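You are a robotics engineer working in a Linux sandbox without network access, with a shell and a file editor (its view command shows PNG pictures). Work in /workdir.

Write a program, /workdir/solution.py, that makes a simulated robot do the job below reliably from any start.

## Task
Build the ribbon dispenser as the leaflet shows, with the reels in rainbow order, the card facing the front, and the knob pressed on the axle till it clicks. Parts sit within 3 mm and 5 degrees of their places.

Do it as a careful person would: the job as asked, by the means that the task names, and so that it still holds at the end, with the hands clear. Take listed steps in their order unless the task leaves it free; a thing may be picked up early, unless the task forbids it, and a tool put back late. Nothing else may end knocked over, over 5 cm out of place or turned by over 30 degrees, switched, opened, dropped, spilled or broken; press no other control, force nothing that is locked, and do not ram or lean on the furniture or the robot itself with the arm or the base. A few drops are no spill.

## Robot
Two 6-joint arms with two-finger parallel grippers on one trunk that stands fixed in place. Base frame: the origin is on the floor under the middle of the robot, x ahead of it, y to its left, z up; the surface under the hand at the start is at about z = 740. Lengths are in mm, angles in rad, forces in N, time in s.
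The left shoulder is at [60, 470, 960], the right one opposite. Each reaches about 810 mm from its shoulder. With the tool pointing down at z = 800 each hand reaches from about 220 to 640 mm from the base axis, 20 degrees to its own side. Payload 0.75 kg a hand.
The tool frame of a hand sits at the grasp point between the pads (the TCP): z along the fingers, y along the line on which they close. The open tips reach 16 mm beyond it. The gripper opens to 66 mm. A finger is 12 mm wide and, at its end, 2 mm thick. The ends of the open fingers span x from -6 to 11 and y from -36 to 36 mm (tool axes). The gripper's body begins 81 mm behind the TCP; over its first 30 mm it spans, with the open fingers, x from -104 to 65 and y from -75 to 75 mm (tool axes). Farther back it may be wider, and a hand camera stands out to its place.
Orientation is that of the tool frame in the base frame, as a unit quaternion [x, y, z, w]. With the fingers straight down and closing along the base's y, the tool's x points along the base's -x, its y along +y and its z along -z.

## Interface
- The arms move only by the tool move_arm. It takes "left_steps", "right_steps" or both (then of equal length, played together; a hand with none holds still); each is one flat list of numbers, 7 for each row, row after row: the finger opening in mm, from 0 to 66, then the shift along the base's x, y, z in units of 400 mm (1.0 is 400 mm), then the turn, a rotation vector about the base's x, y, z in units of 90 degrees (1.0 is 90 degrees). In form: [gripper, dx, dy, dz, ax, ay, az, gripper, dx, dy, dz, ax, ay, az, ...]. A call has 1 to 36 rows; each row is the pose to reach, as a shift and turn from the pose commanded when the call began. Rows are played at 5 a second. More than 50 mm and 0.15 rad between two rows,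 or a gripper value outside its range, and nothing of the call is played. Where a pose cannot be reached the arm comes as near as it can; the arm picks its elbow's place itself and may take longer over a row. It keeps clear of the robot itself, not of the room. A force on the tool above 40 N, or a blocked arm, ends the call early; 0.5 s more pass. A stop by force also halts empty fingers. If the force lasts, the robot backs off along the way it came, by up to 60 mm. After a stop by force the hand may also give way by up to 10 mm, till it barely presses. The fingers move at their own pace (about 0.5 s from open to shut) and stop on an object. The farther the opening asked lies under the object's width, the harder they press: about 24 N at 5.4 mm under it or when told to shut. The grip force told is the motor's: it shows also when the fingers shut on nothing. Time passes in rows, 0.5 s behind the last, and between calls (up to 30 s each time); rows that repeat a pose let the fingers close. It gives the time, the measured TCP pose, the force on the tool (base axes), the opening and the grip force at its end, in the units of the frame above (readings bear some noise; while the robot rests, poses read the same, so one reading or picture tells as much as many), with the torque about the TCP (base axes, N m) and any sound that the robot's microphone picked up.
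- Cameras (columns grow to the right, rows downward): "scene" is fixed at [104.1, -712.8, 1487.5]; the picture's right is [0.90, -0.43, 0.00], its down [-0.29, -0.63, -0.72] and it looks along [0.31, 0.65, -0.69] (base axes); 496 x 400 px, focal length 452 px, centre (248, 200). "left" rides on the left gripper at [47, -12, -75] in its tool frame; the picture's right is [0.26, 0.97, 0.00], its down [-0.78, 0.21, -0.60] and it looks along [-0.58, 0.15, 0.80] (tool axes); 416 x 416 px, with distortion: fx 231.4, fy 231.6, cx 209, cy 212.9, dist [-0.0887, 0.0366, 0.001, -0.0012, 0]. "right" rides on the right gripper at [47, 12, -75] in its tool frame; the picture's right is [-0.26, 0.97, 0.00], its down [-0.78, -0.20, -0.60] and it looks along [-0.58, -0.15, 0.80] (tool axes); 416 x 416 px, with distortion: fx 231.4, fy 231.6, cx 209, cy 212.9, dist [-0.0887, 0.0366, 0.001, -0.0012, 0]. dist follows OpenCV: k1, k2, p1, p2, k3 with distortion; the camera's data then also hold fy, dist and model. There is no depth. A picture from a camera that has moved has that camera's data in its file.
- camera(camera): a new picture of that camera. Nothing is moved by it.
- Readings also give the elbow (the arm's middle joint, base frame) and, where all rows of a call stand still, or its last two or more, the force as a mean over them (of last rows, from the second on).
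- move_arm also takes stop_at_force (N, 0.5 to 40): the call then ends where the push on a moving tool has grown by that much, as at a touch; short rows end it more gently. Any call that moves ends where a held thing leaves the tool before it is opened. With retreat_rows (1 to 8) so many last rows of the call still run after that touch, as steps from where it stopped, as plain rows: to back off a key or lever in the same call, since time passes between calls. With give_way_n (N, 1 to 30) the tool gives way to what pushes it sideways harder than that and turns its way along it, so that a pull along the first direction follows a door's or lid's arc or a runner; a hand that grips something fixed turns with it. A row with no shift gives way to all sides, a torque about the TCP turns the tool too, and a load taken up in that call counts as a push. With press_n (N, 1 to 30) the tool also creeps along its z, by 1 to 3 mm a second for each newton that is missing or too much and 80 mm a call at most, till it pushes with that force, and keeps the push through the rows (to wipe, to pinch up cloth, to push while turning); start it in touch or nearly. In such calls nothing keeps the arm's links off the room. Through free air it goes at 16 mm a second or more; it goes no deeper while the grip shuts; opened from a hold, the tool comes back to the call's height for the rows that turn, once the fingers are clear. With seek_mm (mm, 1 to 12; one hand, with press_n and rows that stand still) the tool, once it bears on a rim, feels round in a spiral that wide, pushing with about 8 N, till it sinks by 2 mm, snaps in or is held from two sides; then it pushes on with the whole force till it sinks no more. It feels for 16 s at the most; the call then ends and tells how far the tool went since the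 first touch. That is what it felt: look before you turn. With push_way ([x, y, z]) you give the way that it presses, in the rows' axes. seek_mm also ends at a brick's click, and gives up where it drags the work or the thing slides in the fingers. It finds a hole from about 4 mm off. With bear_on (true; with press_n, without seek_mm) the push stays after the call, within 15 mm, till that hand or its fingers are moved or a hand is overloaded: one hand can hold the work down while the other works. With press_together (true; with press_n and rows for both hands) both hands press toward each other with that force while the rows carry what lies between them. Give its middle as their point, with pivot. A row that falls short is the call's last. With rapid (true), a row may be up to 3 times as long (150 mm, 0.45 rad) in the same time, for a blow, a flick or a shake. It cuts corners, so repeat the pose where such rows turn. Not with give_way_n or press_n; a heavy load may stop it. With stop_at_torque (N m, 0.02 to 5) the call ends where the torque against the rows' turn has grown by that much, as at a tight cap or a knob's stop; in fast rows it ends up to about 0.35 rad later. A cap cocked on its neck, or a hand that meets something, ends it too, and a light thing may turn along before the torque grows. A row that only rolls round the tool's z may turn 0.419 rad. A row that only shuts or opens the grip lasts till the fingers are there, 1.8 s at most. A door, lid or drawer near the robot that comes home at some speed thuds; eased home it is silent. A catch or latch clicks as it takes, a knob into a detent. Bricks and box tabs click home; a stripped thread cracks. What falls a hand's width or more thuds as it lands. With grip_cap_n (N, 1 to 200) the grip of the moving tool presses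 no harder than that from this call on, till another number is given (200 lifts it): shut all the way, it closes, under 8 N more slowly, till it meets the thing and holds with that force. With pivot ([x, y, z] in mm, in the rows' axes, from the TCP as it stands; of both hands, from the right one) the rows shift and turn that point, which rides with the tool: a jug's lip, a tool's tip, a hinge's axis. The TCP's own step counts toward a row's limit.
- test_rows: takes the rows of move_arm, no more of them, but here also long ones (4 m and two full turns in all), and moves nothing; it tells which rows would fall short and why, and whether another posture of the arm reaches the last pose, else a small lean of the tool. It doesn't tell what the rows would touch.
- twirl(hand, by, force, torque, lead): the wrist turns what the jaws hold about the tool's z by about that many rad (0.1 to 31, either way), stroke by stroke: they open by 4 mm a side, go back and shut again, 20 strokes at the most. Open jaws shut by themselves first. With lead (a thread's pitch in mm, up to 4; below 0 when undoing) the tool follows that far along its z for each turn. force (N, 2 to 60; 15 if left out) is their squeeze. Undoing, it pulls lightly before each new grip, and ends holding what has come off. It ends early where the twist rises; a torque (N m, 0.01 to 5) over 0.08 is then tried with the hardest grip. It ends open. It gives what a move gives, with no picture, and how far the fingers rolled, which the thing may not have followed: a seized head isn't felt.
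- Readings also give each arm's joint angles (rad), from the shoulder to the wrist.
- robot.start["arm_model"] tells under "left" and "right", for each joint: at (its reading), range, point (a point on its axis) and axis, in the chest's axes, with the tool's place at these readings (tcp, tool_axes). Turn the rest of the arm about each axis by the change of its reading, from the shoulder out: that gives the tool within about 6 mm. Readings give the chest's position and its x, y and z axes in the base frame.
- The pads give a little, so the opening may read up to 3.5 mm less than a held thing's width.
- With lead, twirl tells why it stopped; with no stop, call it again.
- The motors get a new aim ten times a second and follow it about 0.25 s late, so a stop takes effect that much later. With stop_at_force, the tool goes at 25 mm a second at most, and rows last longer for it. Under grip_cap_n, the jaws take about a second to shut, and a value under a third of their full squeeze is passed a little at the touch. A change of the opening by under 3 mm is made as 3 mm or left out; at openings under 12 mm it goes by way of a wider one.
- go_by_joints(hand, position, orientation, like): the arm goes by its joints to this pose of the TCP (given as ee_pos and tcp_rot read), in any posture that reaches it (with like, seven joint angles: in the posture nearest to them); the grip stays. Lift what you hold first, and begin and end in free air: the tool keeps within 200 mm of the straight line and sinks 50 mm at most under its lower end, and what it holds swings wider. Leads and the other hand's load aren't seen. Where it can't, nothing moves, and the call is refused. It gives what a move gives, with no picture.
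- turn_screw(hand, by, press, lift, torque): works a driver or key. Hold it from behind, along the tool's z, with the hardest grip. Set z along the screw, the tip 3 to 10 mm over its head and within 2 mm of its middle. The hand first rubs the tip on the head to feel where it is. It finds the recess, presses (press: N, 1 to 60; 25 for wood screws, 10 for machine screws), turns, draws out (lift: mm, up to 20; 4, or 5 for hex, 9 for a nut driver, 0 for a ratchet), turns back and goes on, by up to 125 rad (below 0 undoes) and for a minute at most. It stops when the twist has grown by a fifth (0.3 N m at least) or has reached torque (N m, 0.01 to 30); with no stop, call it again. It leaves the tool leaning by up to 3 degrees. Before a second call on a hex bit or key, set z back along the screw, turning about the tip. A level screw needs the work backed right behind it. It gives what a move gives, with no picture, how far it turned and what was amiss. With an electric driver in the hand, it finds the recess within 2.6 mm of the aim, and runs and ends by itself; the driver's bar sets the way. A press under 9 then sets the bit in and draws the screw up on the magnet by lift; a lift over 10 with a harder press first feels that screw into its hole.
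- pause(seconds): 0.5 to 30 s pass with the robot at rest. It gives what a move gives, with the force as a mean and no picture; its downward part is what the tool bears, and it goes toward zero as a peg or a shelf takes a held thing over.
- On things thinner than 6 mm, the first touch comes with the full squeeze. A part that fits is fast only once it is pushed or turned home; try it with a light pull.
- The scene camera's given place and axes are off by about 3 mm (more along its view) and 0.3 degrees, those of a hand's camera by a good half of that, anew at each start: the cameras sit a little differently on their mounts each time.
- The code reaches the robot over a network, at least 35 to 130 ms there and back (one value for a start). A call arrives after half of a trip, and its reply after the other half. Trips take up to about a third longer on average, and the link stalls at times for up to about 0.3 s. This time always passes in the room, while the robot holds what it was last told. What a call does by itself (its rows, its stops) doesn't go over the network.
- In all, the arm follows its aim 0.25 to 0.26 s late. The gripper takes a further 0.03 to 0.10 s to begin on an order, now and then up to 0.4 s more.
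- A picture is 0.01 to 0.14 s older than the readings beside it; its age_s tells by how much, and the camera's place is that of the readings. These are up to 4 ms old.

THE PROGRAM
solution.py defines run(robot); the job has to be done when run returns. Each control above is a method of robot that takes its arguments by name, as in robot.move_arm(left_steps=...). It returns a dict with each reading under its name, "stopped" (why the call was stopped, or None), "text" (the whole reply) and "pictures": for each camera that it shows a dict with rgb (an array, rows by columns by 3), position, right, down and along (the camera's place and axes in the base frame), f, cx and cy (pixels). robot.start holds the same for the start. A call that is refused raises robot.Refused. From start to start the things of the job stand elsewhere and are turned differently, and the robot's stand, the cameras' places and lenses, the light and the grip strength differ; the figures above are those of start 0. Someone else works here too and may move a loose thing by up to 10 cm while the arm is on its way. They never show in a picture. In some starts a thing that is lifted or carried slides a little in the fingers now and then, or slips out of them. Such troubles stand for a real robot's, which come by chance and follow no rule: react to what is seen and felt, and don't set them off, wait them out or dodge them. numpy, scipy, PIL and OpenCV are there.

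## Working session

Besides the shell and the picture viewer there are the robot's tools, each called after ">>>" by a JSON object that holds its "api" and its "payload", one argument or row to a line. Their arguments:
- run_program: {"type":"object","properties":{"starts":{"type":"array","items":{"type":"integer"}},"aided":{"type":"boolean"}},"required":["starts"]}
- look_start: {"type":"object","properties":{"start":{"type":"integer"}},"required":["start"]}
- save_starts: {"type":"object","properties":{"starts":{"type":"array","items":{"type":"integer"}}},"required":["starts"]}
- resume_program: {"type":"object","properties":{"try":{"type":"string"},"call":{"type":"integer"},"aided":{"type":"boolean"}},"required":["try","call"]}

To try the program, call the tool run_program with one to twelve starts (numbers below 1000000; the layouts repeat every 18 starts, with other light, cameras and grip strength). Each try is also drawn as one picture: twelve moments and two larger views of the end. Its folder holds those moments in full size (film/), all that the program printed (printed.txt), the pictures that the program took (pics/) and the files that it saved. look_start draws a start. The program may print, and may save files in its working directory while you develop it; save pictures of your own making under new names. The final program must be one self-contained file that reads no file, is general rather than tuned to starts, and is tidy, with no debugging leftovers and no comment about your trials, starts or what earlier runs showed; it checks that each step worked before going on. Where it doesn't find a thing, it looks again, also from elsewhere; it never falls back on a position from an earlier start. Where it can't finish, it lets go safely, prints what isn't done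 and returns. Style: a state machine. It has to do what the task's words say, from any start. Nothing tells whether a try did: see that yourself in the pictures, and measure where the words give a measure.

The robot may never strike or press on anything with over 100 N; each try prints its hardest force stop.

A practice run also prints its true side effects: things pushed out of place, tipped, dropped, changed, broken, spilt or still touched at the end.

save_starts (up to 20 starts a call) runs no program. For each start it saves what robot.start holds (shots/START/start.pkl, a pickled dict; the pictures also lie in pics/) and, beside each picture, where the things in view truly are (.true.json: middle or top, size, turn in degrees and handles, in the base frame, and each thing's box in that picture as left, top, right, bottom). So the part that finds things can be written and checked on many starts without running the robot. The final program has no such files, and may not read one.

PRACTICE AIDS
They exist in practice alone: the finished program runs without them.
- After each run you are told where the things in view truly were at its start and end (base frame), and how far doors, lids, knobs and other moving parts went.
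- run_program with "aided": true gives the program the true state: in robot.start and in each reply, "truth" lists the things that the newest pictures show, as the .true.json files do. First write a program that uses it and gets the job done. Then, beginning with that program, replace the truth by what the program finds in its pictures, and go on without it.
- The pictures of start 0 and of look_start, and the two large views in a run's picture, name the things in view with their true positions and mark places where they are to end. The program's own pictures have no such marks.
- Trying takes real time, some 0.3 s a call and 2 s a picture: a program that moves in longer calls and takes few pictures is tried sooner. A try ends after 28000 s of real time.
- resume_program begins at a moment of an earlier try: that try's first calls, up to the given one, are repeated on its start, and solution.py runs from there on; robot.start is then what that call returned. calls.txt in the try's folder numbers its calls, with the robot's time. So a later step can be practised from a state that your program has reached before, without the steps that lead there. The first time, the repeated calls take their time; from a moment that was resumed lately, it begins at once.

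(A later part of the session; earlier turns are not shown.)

```bash
cd /workdir && ls runs | tail -20 && wc -l src/*.py && cat build.py
```

```text
038_start34
039_start41
040_start31
041_start41
042_start36
043_start31
044_start43
044_start44
044_start45
044_start46
044_start47
044_start48
044_start49
044_start50
044_start51
044_start52
044_start53
044_start54
045_start48
046_start48
   180 src/a_geometry.py
   198 src/b_shapes.py
   192 src/c_vision.py
    72 src/d_survey.py
   224 src/e_arm.py
   204 src/f_plan.py
   205 src/g_scene.py
   741 src/h_job.py
  2016 total
import sys,glob
"python3 build.py [final | dev [extra.py] [KEY=VALUE ...]]"
src='\n\n'.join(open(f).read() for f in sorted(glob.glob('/workdir/src/*.py')))
if sys.argv[1]!='final':
    src+=open('/workdir/dev.py').read()
    for a in sys.argv[2:]:
        src+='\n'+(open(a).read() if a.endswith('.py') else a)+'\n'
compile(src,'solution.py','exec')
open('/workdir/solution.py','w').write(src); print(len(src.split('\n')),'lines')
```

```bash
cd /workdir && cat src/h_job.py
```

```text
# ---------------------------------------------------------------- the job

OVER_STAND, PATIENCE = TABLE + 92, 5
ASIDES = [(0, 0), (0, -1.5), (0, 0), (2, -1), (-2, -1), (0, 2), (3, 0), (-3, 0), (0, -3), (0, 0)]
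RAINBOW = {'red': (161, 51, 52), 'orange': (207, 115, 44), 'yellow': (224, 173, 60), 'green': (64, 102, 49),
           'teal': (66, 143, 140), 'blue': (56, 85, 145), 'purple': (104, 65, 123), 'pink': (190, 110, 130)}


def hues(colours):
    """Colours without their brightness, and without the cast that they have in common."""
    logs = np.log(np.array(colours, float) + 8)
    logs -= logs.mean(1, keepdims=True)
    return logs - logs.mean(0)


def viewpoint(arm, target, distance, heading, tilt):
    """The hand's pose that has the target in the half of the picture that the fingers leave free."""
    T = hand_turn(heading * DEG, tilt * DEG)
    return shift(*(target - apply(T @ arm.mount, unit([0, -0.45, 1]) * distance))) @ T


class Job:
    """The state machine.  Each state is a method that returns the next one."""

    def __init__(self, robot):
        self.rig = Rig(robot)
        self.scene, self.survey = Scene(self.rig), self.rig.survey
        self.left, self.right = self.rig.arms
        self.todo, self.hold, self.berth, self.troubles = list(self.scene.parts), None, None, 0

    def run(self, state):
        while state:
            try:
                state = self.enter(state)
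            except (Trouble, self.rig.robot.Refused) as trouble:
                print(f'Trouble: {trouble}.')
                log('TROUBLE', trouble)
                self.troubles += 1
                state = self.recover if self.troubles <= PATIENCE else self.give_up

    def enter(self, state):
        return state()

    @property
    def stand(self):
        return self.survey.place('stand')

    def park(self, arm):
        arm.travel(shift(260, 400 * arm.side, 990) @ hand_turn(0, 0))
        arm.restate()

    def use(self, arm):
        """Clears the other arm out of the way."""
        if arm.other.hand[1, 3] * arm.other.side < 380:
            self.park(arm.other)
        return arm

    # ------------------------------------------------------------ looking

    def overviews(self, arm):
        for x, y, distance, heading, tilt in ((470, 170, 470, -15, 22), (480, 300, 430, 0, 22), (450, 30, 400, -35, 25),
                                              (540, 230, 380, -5, 30), (440, -60, 380, -45, 30)):
            target = np.array([x + 30 * (arm.side < 0), y * arm.side - 60 * (arm.side < 0), TABLE])
            yield viewpoint(arm, target, distance, heading * arm.side, tilt)

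    def viewpoints(self, arm, target, distance):
        """Poses from which the arm can look at a target, the easiest first."""
        away = target - shoulder(arm.side)
        outward = np.arctan2(away[1], away[0]) / DEG
        views = [(abs(aside) / 3 + abs(tilt - 20), viewpoint(arm, target, distance, outward + aside, tilt))
                 for aside in range(-75, 76, 15) for tilt in range(0, 51, 10)]
        limit = self.survey.place('left mat')[0, 3] + 110
        return [T for _, T in sorted(views, key=lambda view: view[0])
                if margin(arm.side, T) > 10 and T[2, 3] > 860 and T[0, 3] < limit
                and not TRUNK.hides((T @ arm.mount)[:3, 3], np.array([[target[0] - 60, target[1], TABLE]]), 0)[0]]

    def middle(self, name):
        return apply(self.survey.place(name), PLACES[name].middle)

    def round_about(self, arm, target, distance):
        """Three poses from which the arm sees a target from different sides."""
        views = self.viewpoints(arm, target, distance)
        chosen = views[:1]
        while 0 < len(chosen) < 3:
            chosen.append(max(views, key=lambda T: min(norm(offset(T, other)[:3]) for other in chosen)))
        return chosen

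    def side_views(self, arm, part, target, hands=()):
        """Three poses, clear of the given hands, from which the arm sees a part at a target slantwise."""
        middle, faces = apply(target, part.shape.middle), (target @ part.kind.hold)[:3, 1]

        def room(T):
            return min([100] + [apart(arm.side, T, hand) for hand in hands])

        def worth(T):
            sight = unit(middle - apply(T, arm.mount[:3, 3]))
            return room(T) / 300 + sight[2] / 2 - abs(abs(unit(sight * (1, 1, 0)) @ faces) - 0.78)

        views = [T for T in self.viewpoints(arm, middle + Z * 25, 300) if room(T) > 45]
        return sorted(views, key=worth, reverse=True)[:12:5]

    def see(self, arm, name):
        """Takes a picture and finds a place in it."""
        picture = arm.look()
        if not self.scene.locate(arm, picture, name):
            raise Trouble(f'the {name} is not where it was')
        return picture

    def look_around(self):
        for arm in self.rig.arms:
            self.park(arm)
        for arm in self.rig.arms:
            mat = arm.name + ' mat'
            for T in self.overviews(arm):
                arm.travel(T)
                picture = arm.look()
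                for name in (mat, 'stand'):
                    if name not in self.scene.found:
                        self.scene.search(arm, picture, name)
                if mat in self.scene.found:
                    break
            else:
                raise Trouble(f'the {mat} was not found')
            self.park(arm)
        if 'stand' not in self.scene.found:
            self.find('stand')
        return self.calibrate

    def calibrate(self):
        """Looks at the mats and the stand from several sides, and tells the reels by their colours."""
        colours = {reel: [] for reel in self.scene.reels}
        for arm in self.rig.arms:
            for name, distance in ((arm.name + ' mat', 280), ('stand', 260)):
                for T in self.round_about(arm, self.middle(name), distance):
                    arm.travel(T)
                    picture = arm.look()
                    if (self.scene.locate(arm, picture, name) or self.scene.search(arm, picture, name)) and name == 'left mat':
                        for reel in colours:
                            colours[reel] += self.scene.ribbon_colour(arm, picture, reel)
            self.park(arm)
        if not all(colours.values()):
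            raise Trouble('not all reels were seen')
        seen = hues([np.median(samples, 0) for samples in colours.values()])
        order = linear_sum_assignment(norm(hues(list(RAINBOW.values()))[:, None] - seen, axis=2) ** 2)[1]
        reels = self.todo[:8] = [self.scene.reels[k] for k in order]
        for k, (colour, reel) in enumerate(zip(RAINBOW, reels)):
            reel.name, reel.seat = f'{colour} reel', shift(PITCH * (k - 3.5), AXLE_Y, AXLE_Z)
        reels[0].kind = reels[-1].kind = END_REEL_KIND
        return self.choose

    def find(self, name):
        """Looks for a place that may have been moved, from near by and then from afar."""
        arms = [arm for arm in self.rig.arms if name in ('stand', arm.name + ' mat') and not self.tied(arm)]
        for arm in sorted(arms, key=lambda arm: len(arm.load)):
            near = self.round_about(arm, self.middle(name), 320) if name in self.scene.found else []
            for T in near + list(self.overviews(arm)):
                arm.travel(T)
                picture = arm.look()
                self.survey.loosen(name, 6, 2)
                if self.scene.locate(arm, picture, name) or self.scene.search(arm, picture, name):
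                    return self.park(arm)
            self.park(arm)
        if arms:
            raise Trouble(f'the {name} was not found')

    # ------------------------------------------------------------ the order of work

    def ease(self, part):
        """The function that gives, for poses of the stand, the margin with which a part can be put in."""
        grips = [part.grip] if part.holder is part.arm else [grip for _, grip in part.kind.takes(part.arm.side, self.scene.pose(part))]
        if not grips:
            raise Trouble(f'the {part.name} is out of reach')
        holds = [hold for _, hold in part.kind.puts([grip.tilt for grip in grips])]

        def margins(stands):
            best = np.max([part.kind.ease(part.arm.side, stands @ part.seat, hold, part.kind.stations) for hold in holds], 0)
            if part is self.scene.knob:
                return np.minimum(best, np.max([AXLE_KIND.ease(-1, stands @ self.scene.axle.seat, grip.hold) for grip in BACKINGS], 0))
            return best
        return margins

    def choose(self):
        if not self.todo:
            return self.finish
        part = self.todo[0]
        if part.holder is None:
            return self.seek
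        if part.holder == 'stand' and part.kind.drops:
            return self.square
        if part.holder == 'stand' and part is self.scene.knob:
            return self.push_knob
        if part.holder is not part.arm:
            return self.take if self.captive(part) or self.ease(part)(self.stand) >= 0 else self.drag_stand
        if part.grip.tilt is None:
            return self.hand_over
        if self.ease(part)(self.stand) < -12 and not self.captive(part):
            return self.drag_stand
        self.hold = part.kind.best_put(part.arm.side, self.stand @ part.seat, part.grip.tilt)[1]
        return {self.scene.axle: self.thread, self.scene.knob: self.mount_knob}.get(part, self.put)

    def drag_stand(self):
        """Drags the stand by an end plate to where the hands reach it."""
        floor = Floor(self.survey.place('left mat'), self.survey.place('right mat'))
        sides = [arm.side for arm in self.rig.arms if not len(arm.load)]
        side, hold, end = plan_drag(floor, self.stand, [self.ease(part) for part in self.todo], sides)
        arm = self.use(self.left if side > 0 else self.right)
        arm.opening = WIDE
        arm.travel(raised(self.stand @ hold, 100))
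        for height in (60, 42):
            self.survey.loosen('stand', 2, 1)
            self.see(arm, 'stand')
            arm.glide(raised(self.stand @ hold, height))
        arm.lower(self.stand @ hold, 0, 7)
        arm.pinch(PLATE_WIDTH + 1.5, 'stand')
        self.survey.loosen('stand', 2, 2)
        self.scene.locate(arm, arm.look(), 'stand')
        grip, now = inv(self.stand) @ arm.hand, np.r_[self.stand[:2, 3], yaw_of(self.stand)]
        d = np.r_[end[:2] - now[:2], wrapped(end[2] - now[2])]
        try:
            for share in np.linspace(0, 1, int(norm(d * [1, 1, 150]) / 30) + 2):
                arm.glide(flat_pose(*(now + d * share), HEIGHTS['stand'] + 3) @ grip)
            arm.glide(flat_pose(*end, HEIGHTS['stand']) @ grip)
        finally:
            self.survey.put('stand', arm.hand @ inv(grip), 4, 3)
        arm.grip(WIDE)
        arm.rise(12, 30, 60, 100)
        self.see(arm, 'stand')
        return self.choose

    # ------------------------------------------------------------ taking a part

    def reach_for(self, part, grip, slack=None):
        """Brings the open fingers down round a part.  To a stray part they go along their own line."""
        arm, stray = part.arm, part.holder is None
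        along = (self.scene.pose(part) @ grip.hold)[:3, 2]
        slant = (along / along[2] - Z) * stray

        def goal(height=0):
            T = self.scene.pose(part)
            return shift(*(Z + slant) * height) @ (T if stray else flat_pose(T[0, 3], T[1, 3], yaw_of(T), T[2, 3])) @ grip.hold

        arm.opening = WIDE
        arm.travel(raised(goal(42), max(part.kind.lift, 60) - 42))
        for height in (42, 26):
            if not stray:
                self.survey.loosen(part.holder, *((4, 1) if height > 30 else (0.3, 0.1)))
            picture = arm.look() if stray else self.see(arm, part.holder)
            if not self.scene.inspect(arm, picture, part, spread(1.5, 1.5 + stray)):
                if part is self.todo[0] and (self.troubles > 1 or not self.captive(part)):
                    self.scene.leave(part, None)
                raise Trouble(f'the {part.name} is not where it was')
            if height < 30 or slack:
                arm.opening = min(grip.width + (slack or 20), WIDE)
            arm.glide(goal(height))
        if not arm.lower(goal(), 0, 5, slant):
            raise Trouble(f'the fingers do not get round the {part.name}')

    def lift(self, part, grip):
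        """Grips and lifts a part, and looks how it hangs in the fingers."""
        arm = part.arm
        arm.pinch(grip.width, part.name)
        self.scene.grasp(part, arm, grip)
        if not self.captive(part):
            arm.rise(10, 25, part.kind.lift)
        self.scene.inspect_held(arm, arm.look(), part, 1.5, 1)
        return self.choose

    def take(self):
        part = self.todo[0]
        kind, side = part.kind, self.use(part.arm).side
        takes = [(cost + kind.best_put(side, self.stand @ part.seat, grip.tilt)[0], grip)
                 for cost, grip in kind.takes(side, self.scene.pose(part))]
        if not takes:
            raise Trouble(f'the {part.name} is out of reach')
        grip = min(takes, key=lambda take: take[0])[1]
        self.reach_for(part, grip, kind.slack if part.holder == 'stand' else None)
        return self.lift(part, grip)

    # ------------------------------------------------------------ a part that has gone astray

    def seek(self):
        """Looks for a part that has fallen or been moved, where it last was and then round about."""
        part = self.todo[0]
        last = apply(part.at, part.shape.middle)
        for aside in np.r_[[(0, 0)], circle(0, 0, 1.6 * SEEK_RADIUS, 6)]:
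            spot, shots = np.r_[last[:2] + aside, TABLE + 20], []
            arm = self.use(self.left if spot[1] > 0 else self.right)
            for T in self.round_about(arm, spot, 260):
                arm.travel(T)
                picture = arm.look()
                for name in PLACES:
                    self.scene.locate(arm, picture, name)
                shots.append((arm.camera, picture))
            if self.scene.hunt(part, shots, spot):
                log('FOUND', show(part.at))
                return self.pick_up
        raise Trouble(f'the {part.name} was not found')

    def pick_up(self):
        """Picks up a stray part with a grip that has room, with one that does to put it in if there is any."""
        part, options = self.todo[0], []
        for arm in self.rig.arms if len(part.kind.stations) == 1 else [part.arm]:
            for grip in part.kind.grips():
                T = part.at @ grip.hold
                ease = part.kind.ease(arm.side, part.at, grip.hold)
                if T[2, 2] < -0.6 and ease > -5:
                    cost = 70 * T[2, 2] + 40 * (grip.tilt is None) + 10 * (arm is not part.arm) - min(ease, 20)
                    cost += RANDOM.uniform(0, 2 + 10 * self.troubles)
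                    for slack in (20, 8):
                        room = self.scene.room(*swept_by_hand(T, min(grip.width + slack, WIDE)))
                        if room > 0:
                            options.append((cost - 15 * min(room, 3) - slack / 2, arm, grip, slack))
< truncated lines 313-434 >
...2] - apply(over @ inv(goal), corner)[2]
        if not self.sink(part, target, 3 + drop / 2):
            return False
        log('SWAY', self.miss(part, target).mean(0))
        arm.glide(raised(over, arm.hand[2, 3] - goal[2, 3]))
        arm.lower(raised(over, drop), -3, 3)
        log('SWAYED', self.miss(part, target).mean(0))
        return arm.hand[2, 3] - over[2, 3] - drop < 3.5

    def put(self):
        part = self.todo[0]
        arm, kind, side = part.arm, part.kind, self.lean(part)
        inward = -np.sign(part.seat[0, 3]) * kind.drops

        def target(height=0):
            return self.stand @ shift(inward * (0.1 + max(height - 22, 0) * 0.12)) @ part.seat @ leaning(side)

        def goal(height=0):
            return self.carried_to(part, target(height))

        self.use(arm).travel(raised(goal(kind.lift), kind.lift))
        for _ in range(4):
            self.post_witness(part, target())
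            self.watch(part)
            arm.glide(raised(goal(kind.lift - 12), kind.lift - 12))
            for height, step in ((kind.gate + 26, 9), (kind.gate + 10, 5.5)):
                arm.lower(goal(height), height, step, self.stand[:3, 0] * inward * 0.12)
                self.watch(part)
            arm.lower(goal(), kind.gate)
            if self.centre(part, target()):
                if kind.drops or (self.slide_in(part, target(), side) if side else self.sink(part, target(), -1.5)):
                    log('DOWN', part.name, self.miss(part, target()).mean(0))
                    return self.let_go
            arm.rise(10, kind.lift - (arm.hand[2, 3] - goal()[2, 3]))
        raise Trouble(f'the {part.name} did not go in')

    def square(self):
        """Squeezes an end reel that has stuck above its seat flat against the end plate, so that it drops in."""
        part = self.todo[0]
        arm, width = self.use(part.arm), part.kind.width + PLATE_OUT - PLATE_IN
        pair = shift(np.sign(part.seat[0, 3]) * (PLATE_OUT - width / 2), AXLE_Y, AXLE_Z + 10.5)
        hold = part.kind.best_put(arm.side, self.stand @ pair, 0)[1]
        arm.opening = WIDE
        arm.travel(raised(self.stand @ pair @ hold, 70))
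        for height in (42, 24):
            self.survey.loosen('stand', 2, 1)
            self.see(arm, 'stand')
            arm.glide(raised(self.stand @ pair @ hold, height))
        arm.opening = width + 22
        arm.lower(self.stand @ pair @ hold, 0, 5)
        arm.grip(0, 4)
        part.at = part.seat
        self.draw_out(arm, 14)
        return self.confirm

    # ------------------------------------------------------------ the axle and its knob

    def tip(self):
        """Where the axle's tip is, from the mouth of the hole in the right end plate."""
        axle = self.scene.axle
        return apply(inv(self.stand @ axle.seat) @ self.scene.pose(axle), -X * AXLE_LENGTH)

    def captive(self, part):
        """Whether a part can't be lifted: the axle once it is in the stand, the knob once it is on the axle."""
        if part is self.scene.knob:
            miss = self.miss(part, self.stand @ part.seat).mean(0)
            return miss[0] > -10 and norm(miss[1:]) < 20
        return part is self.scene.axle and self.tip()[0] < 0 and norm(self.tip()[1:]) < 20

    def tied(self, arm):
        return self.todo[0].holder is arm and self.captive(self.todo[0])

    def dock(self, part, end, mouth):
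        """Brings an end of a part along the axle's line and a little past a mouth.  False if it does not come to the mouth.

        The shoulder sticks in short moves, so it is the wrist that keeps the end on the line.
        """
        arm, along = part.arm, self.stand[:3, 0] * part.arm.side

        def ahead(hand):
            way = apply(self.stand, mouth) - apply(hand @ part.at, end)
            return way @ along, way - along * (way @ along)

        for gap in (9, 7, 5.5, 4.5, 3.5, 3, 2.5, 2.5, 2.5, -1.5, -5):
            distance, aside = ahead(arm.hand)
            log('DOCK', gap, '%.1f' % distance, aside @ self.stand[:3, :3])
            if gap < 0 < distance and norm(aside) > 2.5:
                return False
            if gap < 0 or distance > 4.5 or norm(aside) > 1:
                T = swayed(arm.hand, apply(arm.hand @ part.at, end), aside, along)
                arm.glide(shift(*along * (ahead(T)[0] - gap)) @ T)
        return True

    def thread(self):
        """Feeds the axle through the stand.  Where its tip catches, it is drawn back and aimed anew."""
        axle, arm = self.scene.axle, self.right

        def goal(depth, aside=(0, 0)):
            slope = np.cross(-X, np.r_[0, aside]) / max(depth, 60)
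            return self.carried_to(axle, self.stand @ axle.seat @ turn(slope) @ shift(AXLE_LENGTH - depth))

        if not self.captive(axle):
            self.berth = self.stand
            self.use(arm).travel(raised(goal(-31), 60))
        self.post_witness(axle, self.stand @ axle.seat @ shift(70))
        self.watch(axle, 2, 1)
        if not self.captive(axle):
            arm.lower(goal(-31), 0, 12)
            arm.glide(goal(-20))
            self.watch(axle)
        for aside in ASIDES:
            while -self.tip()[0] < AXLE_LENGTH - 4:
                if norm(offset(self.berth, self.stand)[3:]) > 80:
                    raise Trouble('the axle pushes the stand along')
                if self.tip()[0] < 0:
                    depths = np.minimum(np.array([6, 12, 18]) - self.tip()[0], AXLE_LENGTH + 2)
                elif self.dock(axle, -X * AXLE_LENGTH, axle.seat[:3, 3]):
                    depths = [9]
                else:
                    raise Trouble('the axle does not come to its hole')
                for depth in depths:
                    arm.glide(goal(depth, aside))
                self.watch(axle, 4, 1.5)
                log('TIP', depths[-1], self.tip(), 'stand', show(self.stand))
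                if norm(self.tip()[1:]) > 15:
                    raise Trouble('the axle is astray')
                if -self.tip()[0] < depths[-1] - 6:
                    break
            else:
                return self.let_go
            arm.glide(goal(-self.tip()[0] - 12))
            self.watch(axle, 4, 1.5)
        raise Trouble('the axle does not go through')

    def reach_end(self, part, grips):
        """Brings a hand to the head of the axle or to the knob on it, with the first grip that is in easy reach."""
        self.reach_for(part, max(grips, key=lambda grip: min(part.kind.ease(part.arm.side, self.stand @ part.seat, grip.hold), 20)))

    def mount_knob(self):
        """Holds the axle by its head, and sets the knob on its tip."""
        knob, axle, left = self.scene.knob, self.scene.axle, self.left

        def target(gap):
            return self.stand @ knob.seat @ shift(-gap)

        def goal(gap):
            return self.carried_to(knob, target(gap))

        self.use(left).travel(raised(goal(34), 38))
        self.post_witness(knob, raised(target(34), 20))
        self.watch(knob, 2, 1)
        self.park(self.right)
        self.reach_end(axle, BACKINGS)
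        self.right.pinch(AXLE_KIND.width, axle.name)
        self.watch(knob, 2, 1)
        left.lower(goal(26), 0, 6, self.stand[:3, 0] * -0.2)
        self.watch(knob)
        if self.dock(knob, np.zeros(3), apply(axle.seat, -X * AXLE_LENGTH)):
            for gap in (6, 4):
                left.glide(raised(goal(gap), 0.5))
                log('TIP', self.miss(knob, target(0)).mean(0), 'right', apply(inv(self.stand), self.right.hand[:3, 3]))
        if not self.captive(knob):
            raise Trouble('the knob does not go on the axle')
        return self.press

    def push_knob(self):
        """Sets shut fingers behind the axle and behind a knob that sits loosely on it.  They can't slip as a grip may."""
        for part, grips in ((self.scene.knob, KNOB_PUSHES), (self.scene.axle, AXLE_PUSHES)):
            self.reach_end(part, grips)
            part.arm.grip(0)
        return self.press

    def press(self):
        """Presses the hands together, harder and harder till the knob clicks, and keeps them on the axle's line."""
        arms, along, clicks = self.rig.arms, self.stand[:3, 0], self.rig.clicks
        readings, commands = ({arm: getattr(arm, name) for arm in arms} for name in ('reading', 'command'))
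        for force in np.r_[8, 8:24:3, 24:35 if self.left.empty else 30]:
            paths = {}
            for arm in arms:
                astray = offset(arm.reading, readings[arm])
                advance = np.clip((force + arm.force @ along * arm.side) * 0.4, 0, 4) * (norm(arm.force) < 35)
                astray[3:] += along * (advance * arm.side / 0.7 - astray[3:] @ along)
                paths[arm] = [moved(arm.command, astray * 0.7)] * 3
            whole = self.rig.play(paths)
            log('TIP', force, self.miss(self.scene.knob, self.stand @ self.scene.knob.seat).mean(0), 'right', apply(inv(self.stand), self.right.hand[:3, 3]), self.left.force @ self.stand[:3, :3], self.right.force @ self.stand[:3, :3], [showd(offset(readings[arm], arm.reading))[-18:] for arm in arms], [offset(commands[arm], arm.command)[3:] @ self.stand[:3, :3] for arm in arms])
            if not whole or self.rig.clicks > clicks:
                break
        if whole:
            eased = {arm: shift(*offset(readings[arm], arm.reading)[3:] - 2 * arm.side * along) @ commands[arm] for arm in arms}
            self.rig.play({arm: [between(arm.command, eased[arm], share) for share in (0.3, 0.6, 0.8, 1, 1)] for arm in arms})
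        log('TIP eased', self.miss(self.scene.knob, self.stand @ self.scene.knob.seat).mean(0), 'right', apply(inv(self.stand), self.right.hand[:3, 3]), self.left.force @ self.stand[:3, :3], self.right.force @ self.stand[:3, :3])
        for arm in arms:
            arm.learn(1)
        if self.rig.clicks == clicks:
            start = self.left.hand
            for _ in range(4):
                if offset(self.left.hand, start)[3:] @ along < 1.5:
                    self.left.glide(shift(*-3 * along) @ start)
            raise Trouble('the knob did not click')
        self.scene.axle.at = self.scene.axle.seat
        self.survey.loosen('stand', 5, 2)
        self.draw_out(self.right, AXLE_KIND.slack)
        return self.let_go

    # ------------------------------------------------------------ after a part is in

    def draw_out(self, arm, slack):
        """Opens the fingers a little, and lifts them clear of the stand."""
        arm.grip(min(arm.width + slack, WIDE))
        arm.rise(10, max(22, OVER_STAND - arm.hand[2, 3]))
        arm.opening = WIDE
        arm.rise(50)

    def let_go(self):
        part = self.todo[0]
        part.holder, part.at = 'stand', part.kind.like(part.seat, inv(self.stand) @ self.scene.pose(part))
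        self.draw_out(part.arm, part.kind.slack)
        return self.confirm

    def confirm(self):
        """Looks whether the part has come to rest in its seat or otherwise.  If otherwise, it is put in again."""
        part = self.todo[0]
        rests, scores = [part.at] + [part.seat @ T for T in part.kind.mishaps], []
        self.survey.loosen('stand', 3, 1)
        for view in [None] + self.side_views(part.arm, part, self.stand @ part.seat):
            arm = part.arm.other if view is None else self.use(part.arm)
            if view is not None:
                arm.travel(view)
            picture = arm.look()
            if self.scene.locate(arm, picture, 'stand'):
                scores += self.scene.compare(arm, picture, part, rests)
            mean = np.mean(scores, 0) if scores else np.zeros(len(rests))
            log('SEATED', part.name, arm.name, (np.array(scores[-1:]) * 100).astype(int))
            if mean[0] > max(0.6, mean[1:].max() + 0.08):
                break
        if mean[0] < max(0.45, mean.max() - 0.05):
            part.at = rests[mean.argmax()]
            raise Trouble(f'the {part.name} does not sit right')
        self.todo.pop(0)
        self.troubles = 0
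        return self.choose

    def finish(self):
        for arm in self.rig.arms:
            self.park(arm)
        print('The dispenser is built.')

    # ------------------------------------------------------------ trouble

    def withdraw(self, arm):
        """Brings a hand to its resting place, with the part that it holds."""
        part = self.todo[0]
        if part.holder is arm and part is self.scene.knob and self.captive(part):
            part.holder, part.at = 'stand', part.seat @ shift(-5)
        elif part.holder is arm and arm.empty:
            self.scene.leave(part, 'stand' if self.captive(part) else None)
        if self.tied(arm):
            return
        if part.holder is not arm:
            if arm.hand[2, 3] < OVER_STAND + 20:
                self.draw_out(arm, 6 if part is not self.scene.knob else KNOB_KIND.slack)
            arm.opening = WIDE
        elif arm.hand[2, 3] < OVER_STAND + 50:
            if part is self.scene.knob and norm(self.miss(part, self.stand @ part.seat).mean(0)) < 25:
                arm.glide(self.carried_to(part, self.stand @ part.seat @ shift(-30)))
            arm.rise(10, OVER_STAND + 60 - arm.hand[2, 3])
        self.park(arm)

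    def recover(self):
        """Draws the hands back, and looks for the stand and the mats anew."""
        for arm in self.rig.arms:
            self.withdraw(arm)
        if self.todo[0].seat is None:
            return self.look_around
        for name in PLACES:
            self.find(name)
        return self.choose

    def set_down(self, part):
        """Lets go of a part where it is if the stand bears it, and else on a free spot of a mat or the table."""
        arm = part.arm
        if not self.captive(part):
            points = apply(arm.hand @ part.at, part.shape.points[::5])
            moves = [shift(x - arm.hand[0, 3], y * arm.side - arm.hand[1, 3], TABLE + MAT_TOP - points[:, 2].min())
                     for x in range(340, 500, 20) for y in range(-60, 440, 20)]
            goal = max(moves, key=lambda T: min(margin(arm.side, T @ arm.hand), self.scene.room(apply(T, points) + Z * 20))) @ arm.hand
            self.use(arm).travel(raised(goal, 60))
            arm.lower(goal, -MAT_TOP, 5)
        self.scene.leave(part, None)
        self.draw_out(arm, part.kind.slack)

    def give_up(self):
        """Puts down what is in hand, clears the hands and tells what is left."""
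        part = self.todo[0]
        for arm in self.rig.arms:
            try:
                self.withdraw(arm)
                if part.holder is arm:
                    self.set_down(part)
                    self.park(arm)
            except (Trouble, self.rig.robot.Refused) as trouble:
                print(f'The {arm.name} hand is not clear: {trouble}.')
        print('Not done:', ', '.join(part.name for part in self.todo) + '.')


def run(robot):
    job = Job(robot)
    job.run(job.look_around)
```

```bash
cd /workdir && sed -n 310,438p src/h_job.py
```

```text
                        room = self.scene.room(*swept_by_hand(T, min(grip.width + slack, WIDE)))
                        if room > 0:
                            options.append((cost - 15 * min(room, 3) - slack / 2, arm, grip, slack))
        if not options:
            raise Trouble(f'no hand gets at the {part.name}')
        _, part.arm, grip, slack = min(options, key=lambda option: option[0])
        log('PICK', len(options), _, part.arm.name, grip.width, grip.tilt, slack, show(part.at @ grip.hold))
        self.use(part.arm)
        self.reach_for(part, grip, slack)
        return self.lift(part, grip)

    def hand_over(self):
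        """Passes a part to the other hand, which takes it by its faces."""
        part = self.todo[0]
        giver, taker = part.arm, part.arm.other
        place, grip = plan_handover(giver.side, part.at, part.kind)
        log('MEET', show(place), grip.tilt, show(place @ inv(part.at)), show(place @ grip.hold))

        def goal(back):
            return self.scene.pose(part) @ grip.hold @ shift(z=-back)

        self.park(giver)
        self.use(giver).travel(place @ inv(part.at))
        taker.opening = WIDE
        taker.travel(goal(70))
        try:
            for back, doubt in ((50, spread(5, 4)), (32, spread(1.5, 1.5))):
                taker.glide(goal(back))
                if not self.scene.inspect(taker, taker.look(), part, doubt):
                    raise Trouble(f'the {part.name} is not seen in the other hand')
            taker.opening = grip.width + 24
            for back in (30, 22, 15, 10, 6, 3, 0, 0):
                taker.glide(goal(back))
            taker.pinch(grip.width, part.name)
            self.scene.grasp(part, taker, grip)
        finally:
            free = part.arm.other
            free.grip(WIDE)
            start = free.hand
            for back in (10, 25, 70):
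                free.glide(start @ shift(z=-back))
        self.scene.inspect_held(taker, taker.look(), part, 3, 2)
        self.park(giver)
        self.park(taker)
        return self.choose

    # ------------------------------------------------------------ a part in the hand

    def post_witness(self, part, target):
        """Brings the other hand to where its camera sees from the side how a part hangs in the fingers."""
        arm = part.arm.other
        for T in self.side_views(arm, part, target, (part.arm.hand, self.carried_to(part, target))):
            if not arm.way_to(T):
                continue
            arm.travel(T)
            picture = arm.look()
            self.survey.loosen('stand', 2, 1)
            if self.scene.locate(arm, picture, 'stand') and self.scene.inspect_held(arm, picture, part, 8, 5):
                return

    def watch(self, part, shifts=0.5, turns=0.3):
        """Has both cameras find the stand, which may have moved by so much, and the part in the hand."""
        self.survey.loosen('stand', shifts, turns)
        pictures = {arm: arm.look() for arm in (part.arm, part.arm.other)}
        if part.arm.empty:
            raise Trouble(f'the {part.name} is not in the hand')
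        if not any([self.scene.locate(arm, picture, 'stand') for arm, picture in pictures.items()]):
            self.survey.loosen('stand', 5, 2)
            if not any([self.scene.locate(arm, picture, 'stand') for arm, picture in pictures.items()]):
                raise Trouble('the stand is not where it was')
        self.scene.follow(part, *pictures.values())

    def carried_to(self, part, target):
        """The pose of the hand that has the part at a target, held about as planned."""
        return part.kind.like(target, target @ self.hold @ part.at) @ inv(part.at)

    def miss(self, part, target):
        """How far each corner of the part's bottom lies from where it would at the target, along the stand's axes."""
        now = part.kind.like(self.scene.pose(part), target)
        feet = part.shape.corners[part.shape.corners[:, 2] == part.shape.low[2]]
        return (apply(now, feet) - apply(target, feet)) @ self.stand[:3, :3]

    def foot(self, part):
        return apply(self.scene.pose(part), part.shape.middle) + Z * (part.shape.low - part.shape.middle)

    # ------------------------------------------------------------ putting a part in from above

    def lean(self, part):
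        """The side to which a divider leans as it goes in, so that its tab enters corner first; 0 for other parts."""
        if part.kind is not DIVIDER_KIND:
            return 0
        hands = {side: self.carried_to(part, self.stand @ part.seat @ leaning(side)) for side in (-1, 1)}
        return max(hands, key=lambda side: min(margin(part.arm.side, raised(hands[side], 70)), 20) - 10 * hands[side][2, 2])

    def centre(self, part, target):
        """Swings a part to hang right over the target.  True if it does."""
        for _ in range(5):
            miss = self.miss(part, target) * (1, 1, 0)
            log('GATE', part.name, self.miss(part, target).mean(0))
            if (np.abs(miss[:, :2]) < part.kind.play).all():
                return True
            foot, skew = self.foot(part), offset(part.arm.hand, self.carried_to(part, target))[2]
            part.arm.glide(swayed(about(foot, Z * skew) @ part.arm.hand, foot, self.stand[:3, :3] @ -miss.mean(0)))
        return False

    def sink(self, part, target, height):
        """Lowers a part to a height over the target.  Where it bears on a rim, the wrist rocks it.  True if it is down."""
        arm, goal = part.arm, self.carried_to(part, target)
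        for reach in (0, 5, 9):
            if reach:
                sways = np.outer([0.5, 1, 0.5, 0, -0.5, -1, -0.5, 0, 0], reach * goal[:3, 1])
                log('SWEEP', reach, self.miss(part, target).mean(0))
                arm.rock(raised(goal, arm.hand[2, 3] - goal[2, 3] - 3), self.foot(part), sways)
                log('SWEPT', self.miss(part, target).mean(0))
            arm.lower(goal, height)
            if arm.hand[2, 3] - goal[2, 3] < max(height, 0) + 3:
                return True
        return False

    def slide_in(self, part, target, side):
        """Dips a leaning divider's low corner into the slot, slides it to the slot's end, and lowers the other corner."""
        arm, goal = part.arm, self.carried_to(part, target)
        corner = apply(target, TAB_CORNER * (1, side, 1))
        over = swayed(goal, corner, 6.5 * side * self.stand[:3, 1])
        drop = corner[2] - apply(over @ inv(goal), corner)[2]
        if not self.sink(part, target, 3 + drop / 2):
            return False
        log('SWAY', self.miss(part, target).mean(0))
        arm.glide(raised(over, arm.hand[2, 3] - goal[2, 3]))
```

```bash
cd /workdir && cat rg.sh sm.sh st.sh; ./sm.sh runs/044_start51 60 | tail -50
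```

```text
#!/bin/bash
awk -F'[][]' -v a=$2 -v b=$3 '$2>=a && $2<=b' $1/log.txt | grep -v -E "${4:-xxxx}" | sed 's/  */ /g' | cut -c1-${5:-140} | head -70
#!/bin/bash
# summary of a run's log
grep -E "SEATED|GATE|DOWN|SWE|SWAY|TIP|\] AT |REPLY|===== (drag|rec|find)|Trouble|TROUBLE|NOTE" $1/log.txt | cut -c1-150 | tail -${2:-60}
#!/bin/bash
# troubles and ends of a batch
for d in /workdir/runs/$1_start*; do echo "${d##*/}: $(grep -E 'TROUBLE|Traceback|FOUND' $d/log.txt | cut -c1-70 | tr '\n' ';' | cut -c1-420) | $(tail -2 $d/printed.txt | tr '\n' ' ' | cut -c1-90)"; done
[1103] ===== drag_stand axle t=1336 real 968
[1164] TIP 9 [-10.5   0.8   0.3] stand [465.2  47.3 741.6] r[ -0.   -0.  -96.9]
[1170] TIP 28.465182641268797 [-29.   -0.5  -0.1] stand [465.8  47.6 741.6] r[ -0.   -0.  -96.8]
[1176] TIP 47.04441263163031 [-48.2  -0.1   0.3] stand [465.3  47.2 741.6] r[ -0.  -0. -97.]
[1182] TIP 66.1679250538694 [-67.6  -0.5   1.6] stand [465.5  46.8 741.6] r[ -0.   -0.  -96.9]
[1188] TIP 85.55408489528497 [-84.8  -0.4   0.2] stand [465.7  47.2 741.5] r[ -0.   -0.  -96.9]
[1194] TIP 102.80748912191521 [-101.5   -0.8   -0.5] stand [465.8  47.2 741.5] r[ -0.   -0.  -96.8]
[1200] TIP 119.48732646680516 [-120.7   -0.6    0.6] stand [465.6  47.1 741.5] r[ -0.   -0.  -96.9]
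[1206] TIP 138.7096628516712 [-139.1   -0.1   -0.3] stand [465.4  46.9 741.5] r[ -0.   -0.  -96.9]
[1212] TIP 157.130098411137 [-158.9    1.     0.9] stand [464.8  44.3 741.5] r[ -0.   -0.  -96.8]
[1218] TIP 176.88240546440488 [-177.2   -0.7    0.7] stand [464.8  44.5 741.6] r[ -0.   -0.  -96.9]
[1224] TIP 195.16450881073953 [-195.1    1.6   -0.5] stand [465.2  45.  741.6] r[ -0.   -0.  -96.9]
[1230] TIP 213.14157380209014 [-212.1    1.4   -1.6] stand [465.5  47.2 741.6] r[ -0.   -0.  -96.7]
[1236] TIP 226.0 [-222.8    0.4   -0.5] stand [466.2  48.1 741.5] r[ -0.   -0.  -96.7]
[1242] SEATED axle left [[90 22]]
[1305] TIP [-5.  -0.3 -0.2] right [116.9  21.5  35.3]
[1306] TIP [-3.6  0.4 -0.3] right [116.9  21.6  35.3]
[1307] TIP 8 [-3.5  0.7 -0.4] right [116.9  21.7  35.3] [ -5.  -11.4   3.9] [ 7.4 -7.3  5.6] [' r[ 0.1  0.1 -0. ]', '. ] r[-0. -0.  0.]'] [array([1.9,
[1308] TIP 11 [-3.5  0.8 -0.4] right [116.9  21.9  35.3] [-5.6 -8.   4. ] [10.  -8.2  6.8] [' r[ 0.1  0.1 -0. ]', ' r[-0.2 -0.   0.1]'] [array([ 4.3, 
[1309] TIP 14 [-3.4  1.1 -0.6] right [116.7  22.   35.1] [-8.8 -7.1  5.6] [ 17.1 -14.3   9.6] ['.3] r[0.2 0.  0.1]', ' r[-0.4  0.   0. ]'] [array([ 7.
[1310] TIP 17 [-3.6  1.8 -0.8] right [116.3  23.   35.3] [-11.1 -11.3   8.2] [12.  -3.5  9.1] [' r[ 0.2 -0.1  0.2]', ' r[-0.2 -0.3  0.3]'] [array([10.
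[1311] TIP 20 [-3.7  2.1 -0.8] right [116.3  23.2  35.2] [-15.2 -11.8   7.1] [ 19.4 -11.7  10.2] [' r[ 0.3 -0.1  0. ]', ' r[-0.1 -0.1 -0. ]'] [array([
[1312] TIP 23 [-3.5  2.6 -0.8] right [116.1  23.4  35.3] [-15.1  -8.    7.6] [18.2 -9.2 10. ] [' r[ 0.4 -0.3  0.3]', ' r[-0.1 -0.  -0.2]'] [array([17.
[1313] TIP 24 [-3.7  3.7 -0.8] right [115.1  23.6  34.6] [-15.7  -4.9   6.4] [ 20.9 -10.    9.7] [' r[ 0.3 -0.4  0.5]', ' r[ 0.   0.2 -0.5]'] [array([
[1314] TIP 25 [-3.6  3.6 -0.7] right [114.8  23.6  34.6] [-17.4 -11.    6.3] [ 21.3 -10.1   8.9] [' r[ 0.3 -0.2  0.6]', ' r[-0.1 -0.  -0.2]'] [array([
[1315] REPLY move_arm  | heard: snap
[1315] TIP 26 [-2.3  3.6 -0.5] right [114.5  23.6  34.3] [-20.7 -10.5   7.1] [ 23.6 -11.3   9.4] [' r[ 0.  -0.3  0.6]', ' r[-0.  -0.1 -0.2]'] [array([
[1316] TIP eased [-2.5  2.5 -0.4] right [114.3  23.6  34.6] [ -1.4 -12.    3.5] [-1.4 -1.2  2.8]
[1326] SEATED knob right []
[1331] SEATED knob left [[75 41]]
[1374] GATE guide bar [ 1.7 -2.  12.5]
[1375] GATE guide bar [ 0.1 -0.7 13. ]
[1379] SWEEP 5 [-3.7 -1.4  5.3]
[1380] SWEPT [-3.7 -1.1  2.6]
[1382] DOWN guide bar [-3.9 -1.5  2.2]
[1388] SEATED guide bar left [[44 35 38 32]]
[1393] SEATED guide bar right [[53 55 46 43]]
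[1396] SEATED guide bar right [[23 42 29 23]]
[1399] SEATED guide bar right [[25 39 36 34]]
[1399] TROUBLE the guide bar does not sit right
[1399] ===== recover guide bar t=1663 real 1259
[1432] TROUBLE the guide bar was missed
[1432] ===== recover guide bar t=1708 real 1276
[1469] TROUBLE the guide bar was missed
[1469] ===== recover guide bar t=1759 real 1297
[1504] TROUBLE the fingers do not get round the guide bar
[1504] ===== recover guide bar t=1808 real 1318
[1541] TROUBLE the guide bar was missed
[1541] ===== recover guide bar t=1859 real 1339
[1579] TROUBLE the guide bar was missed
```

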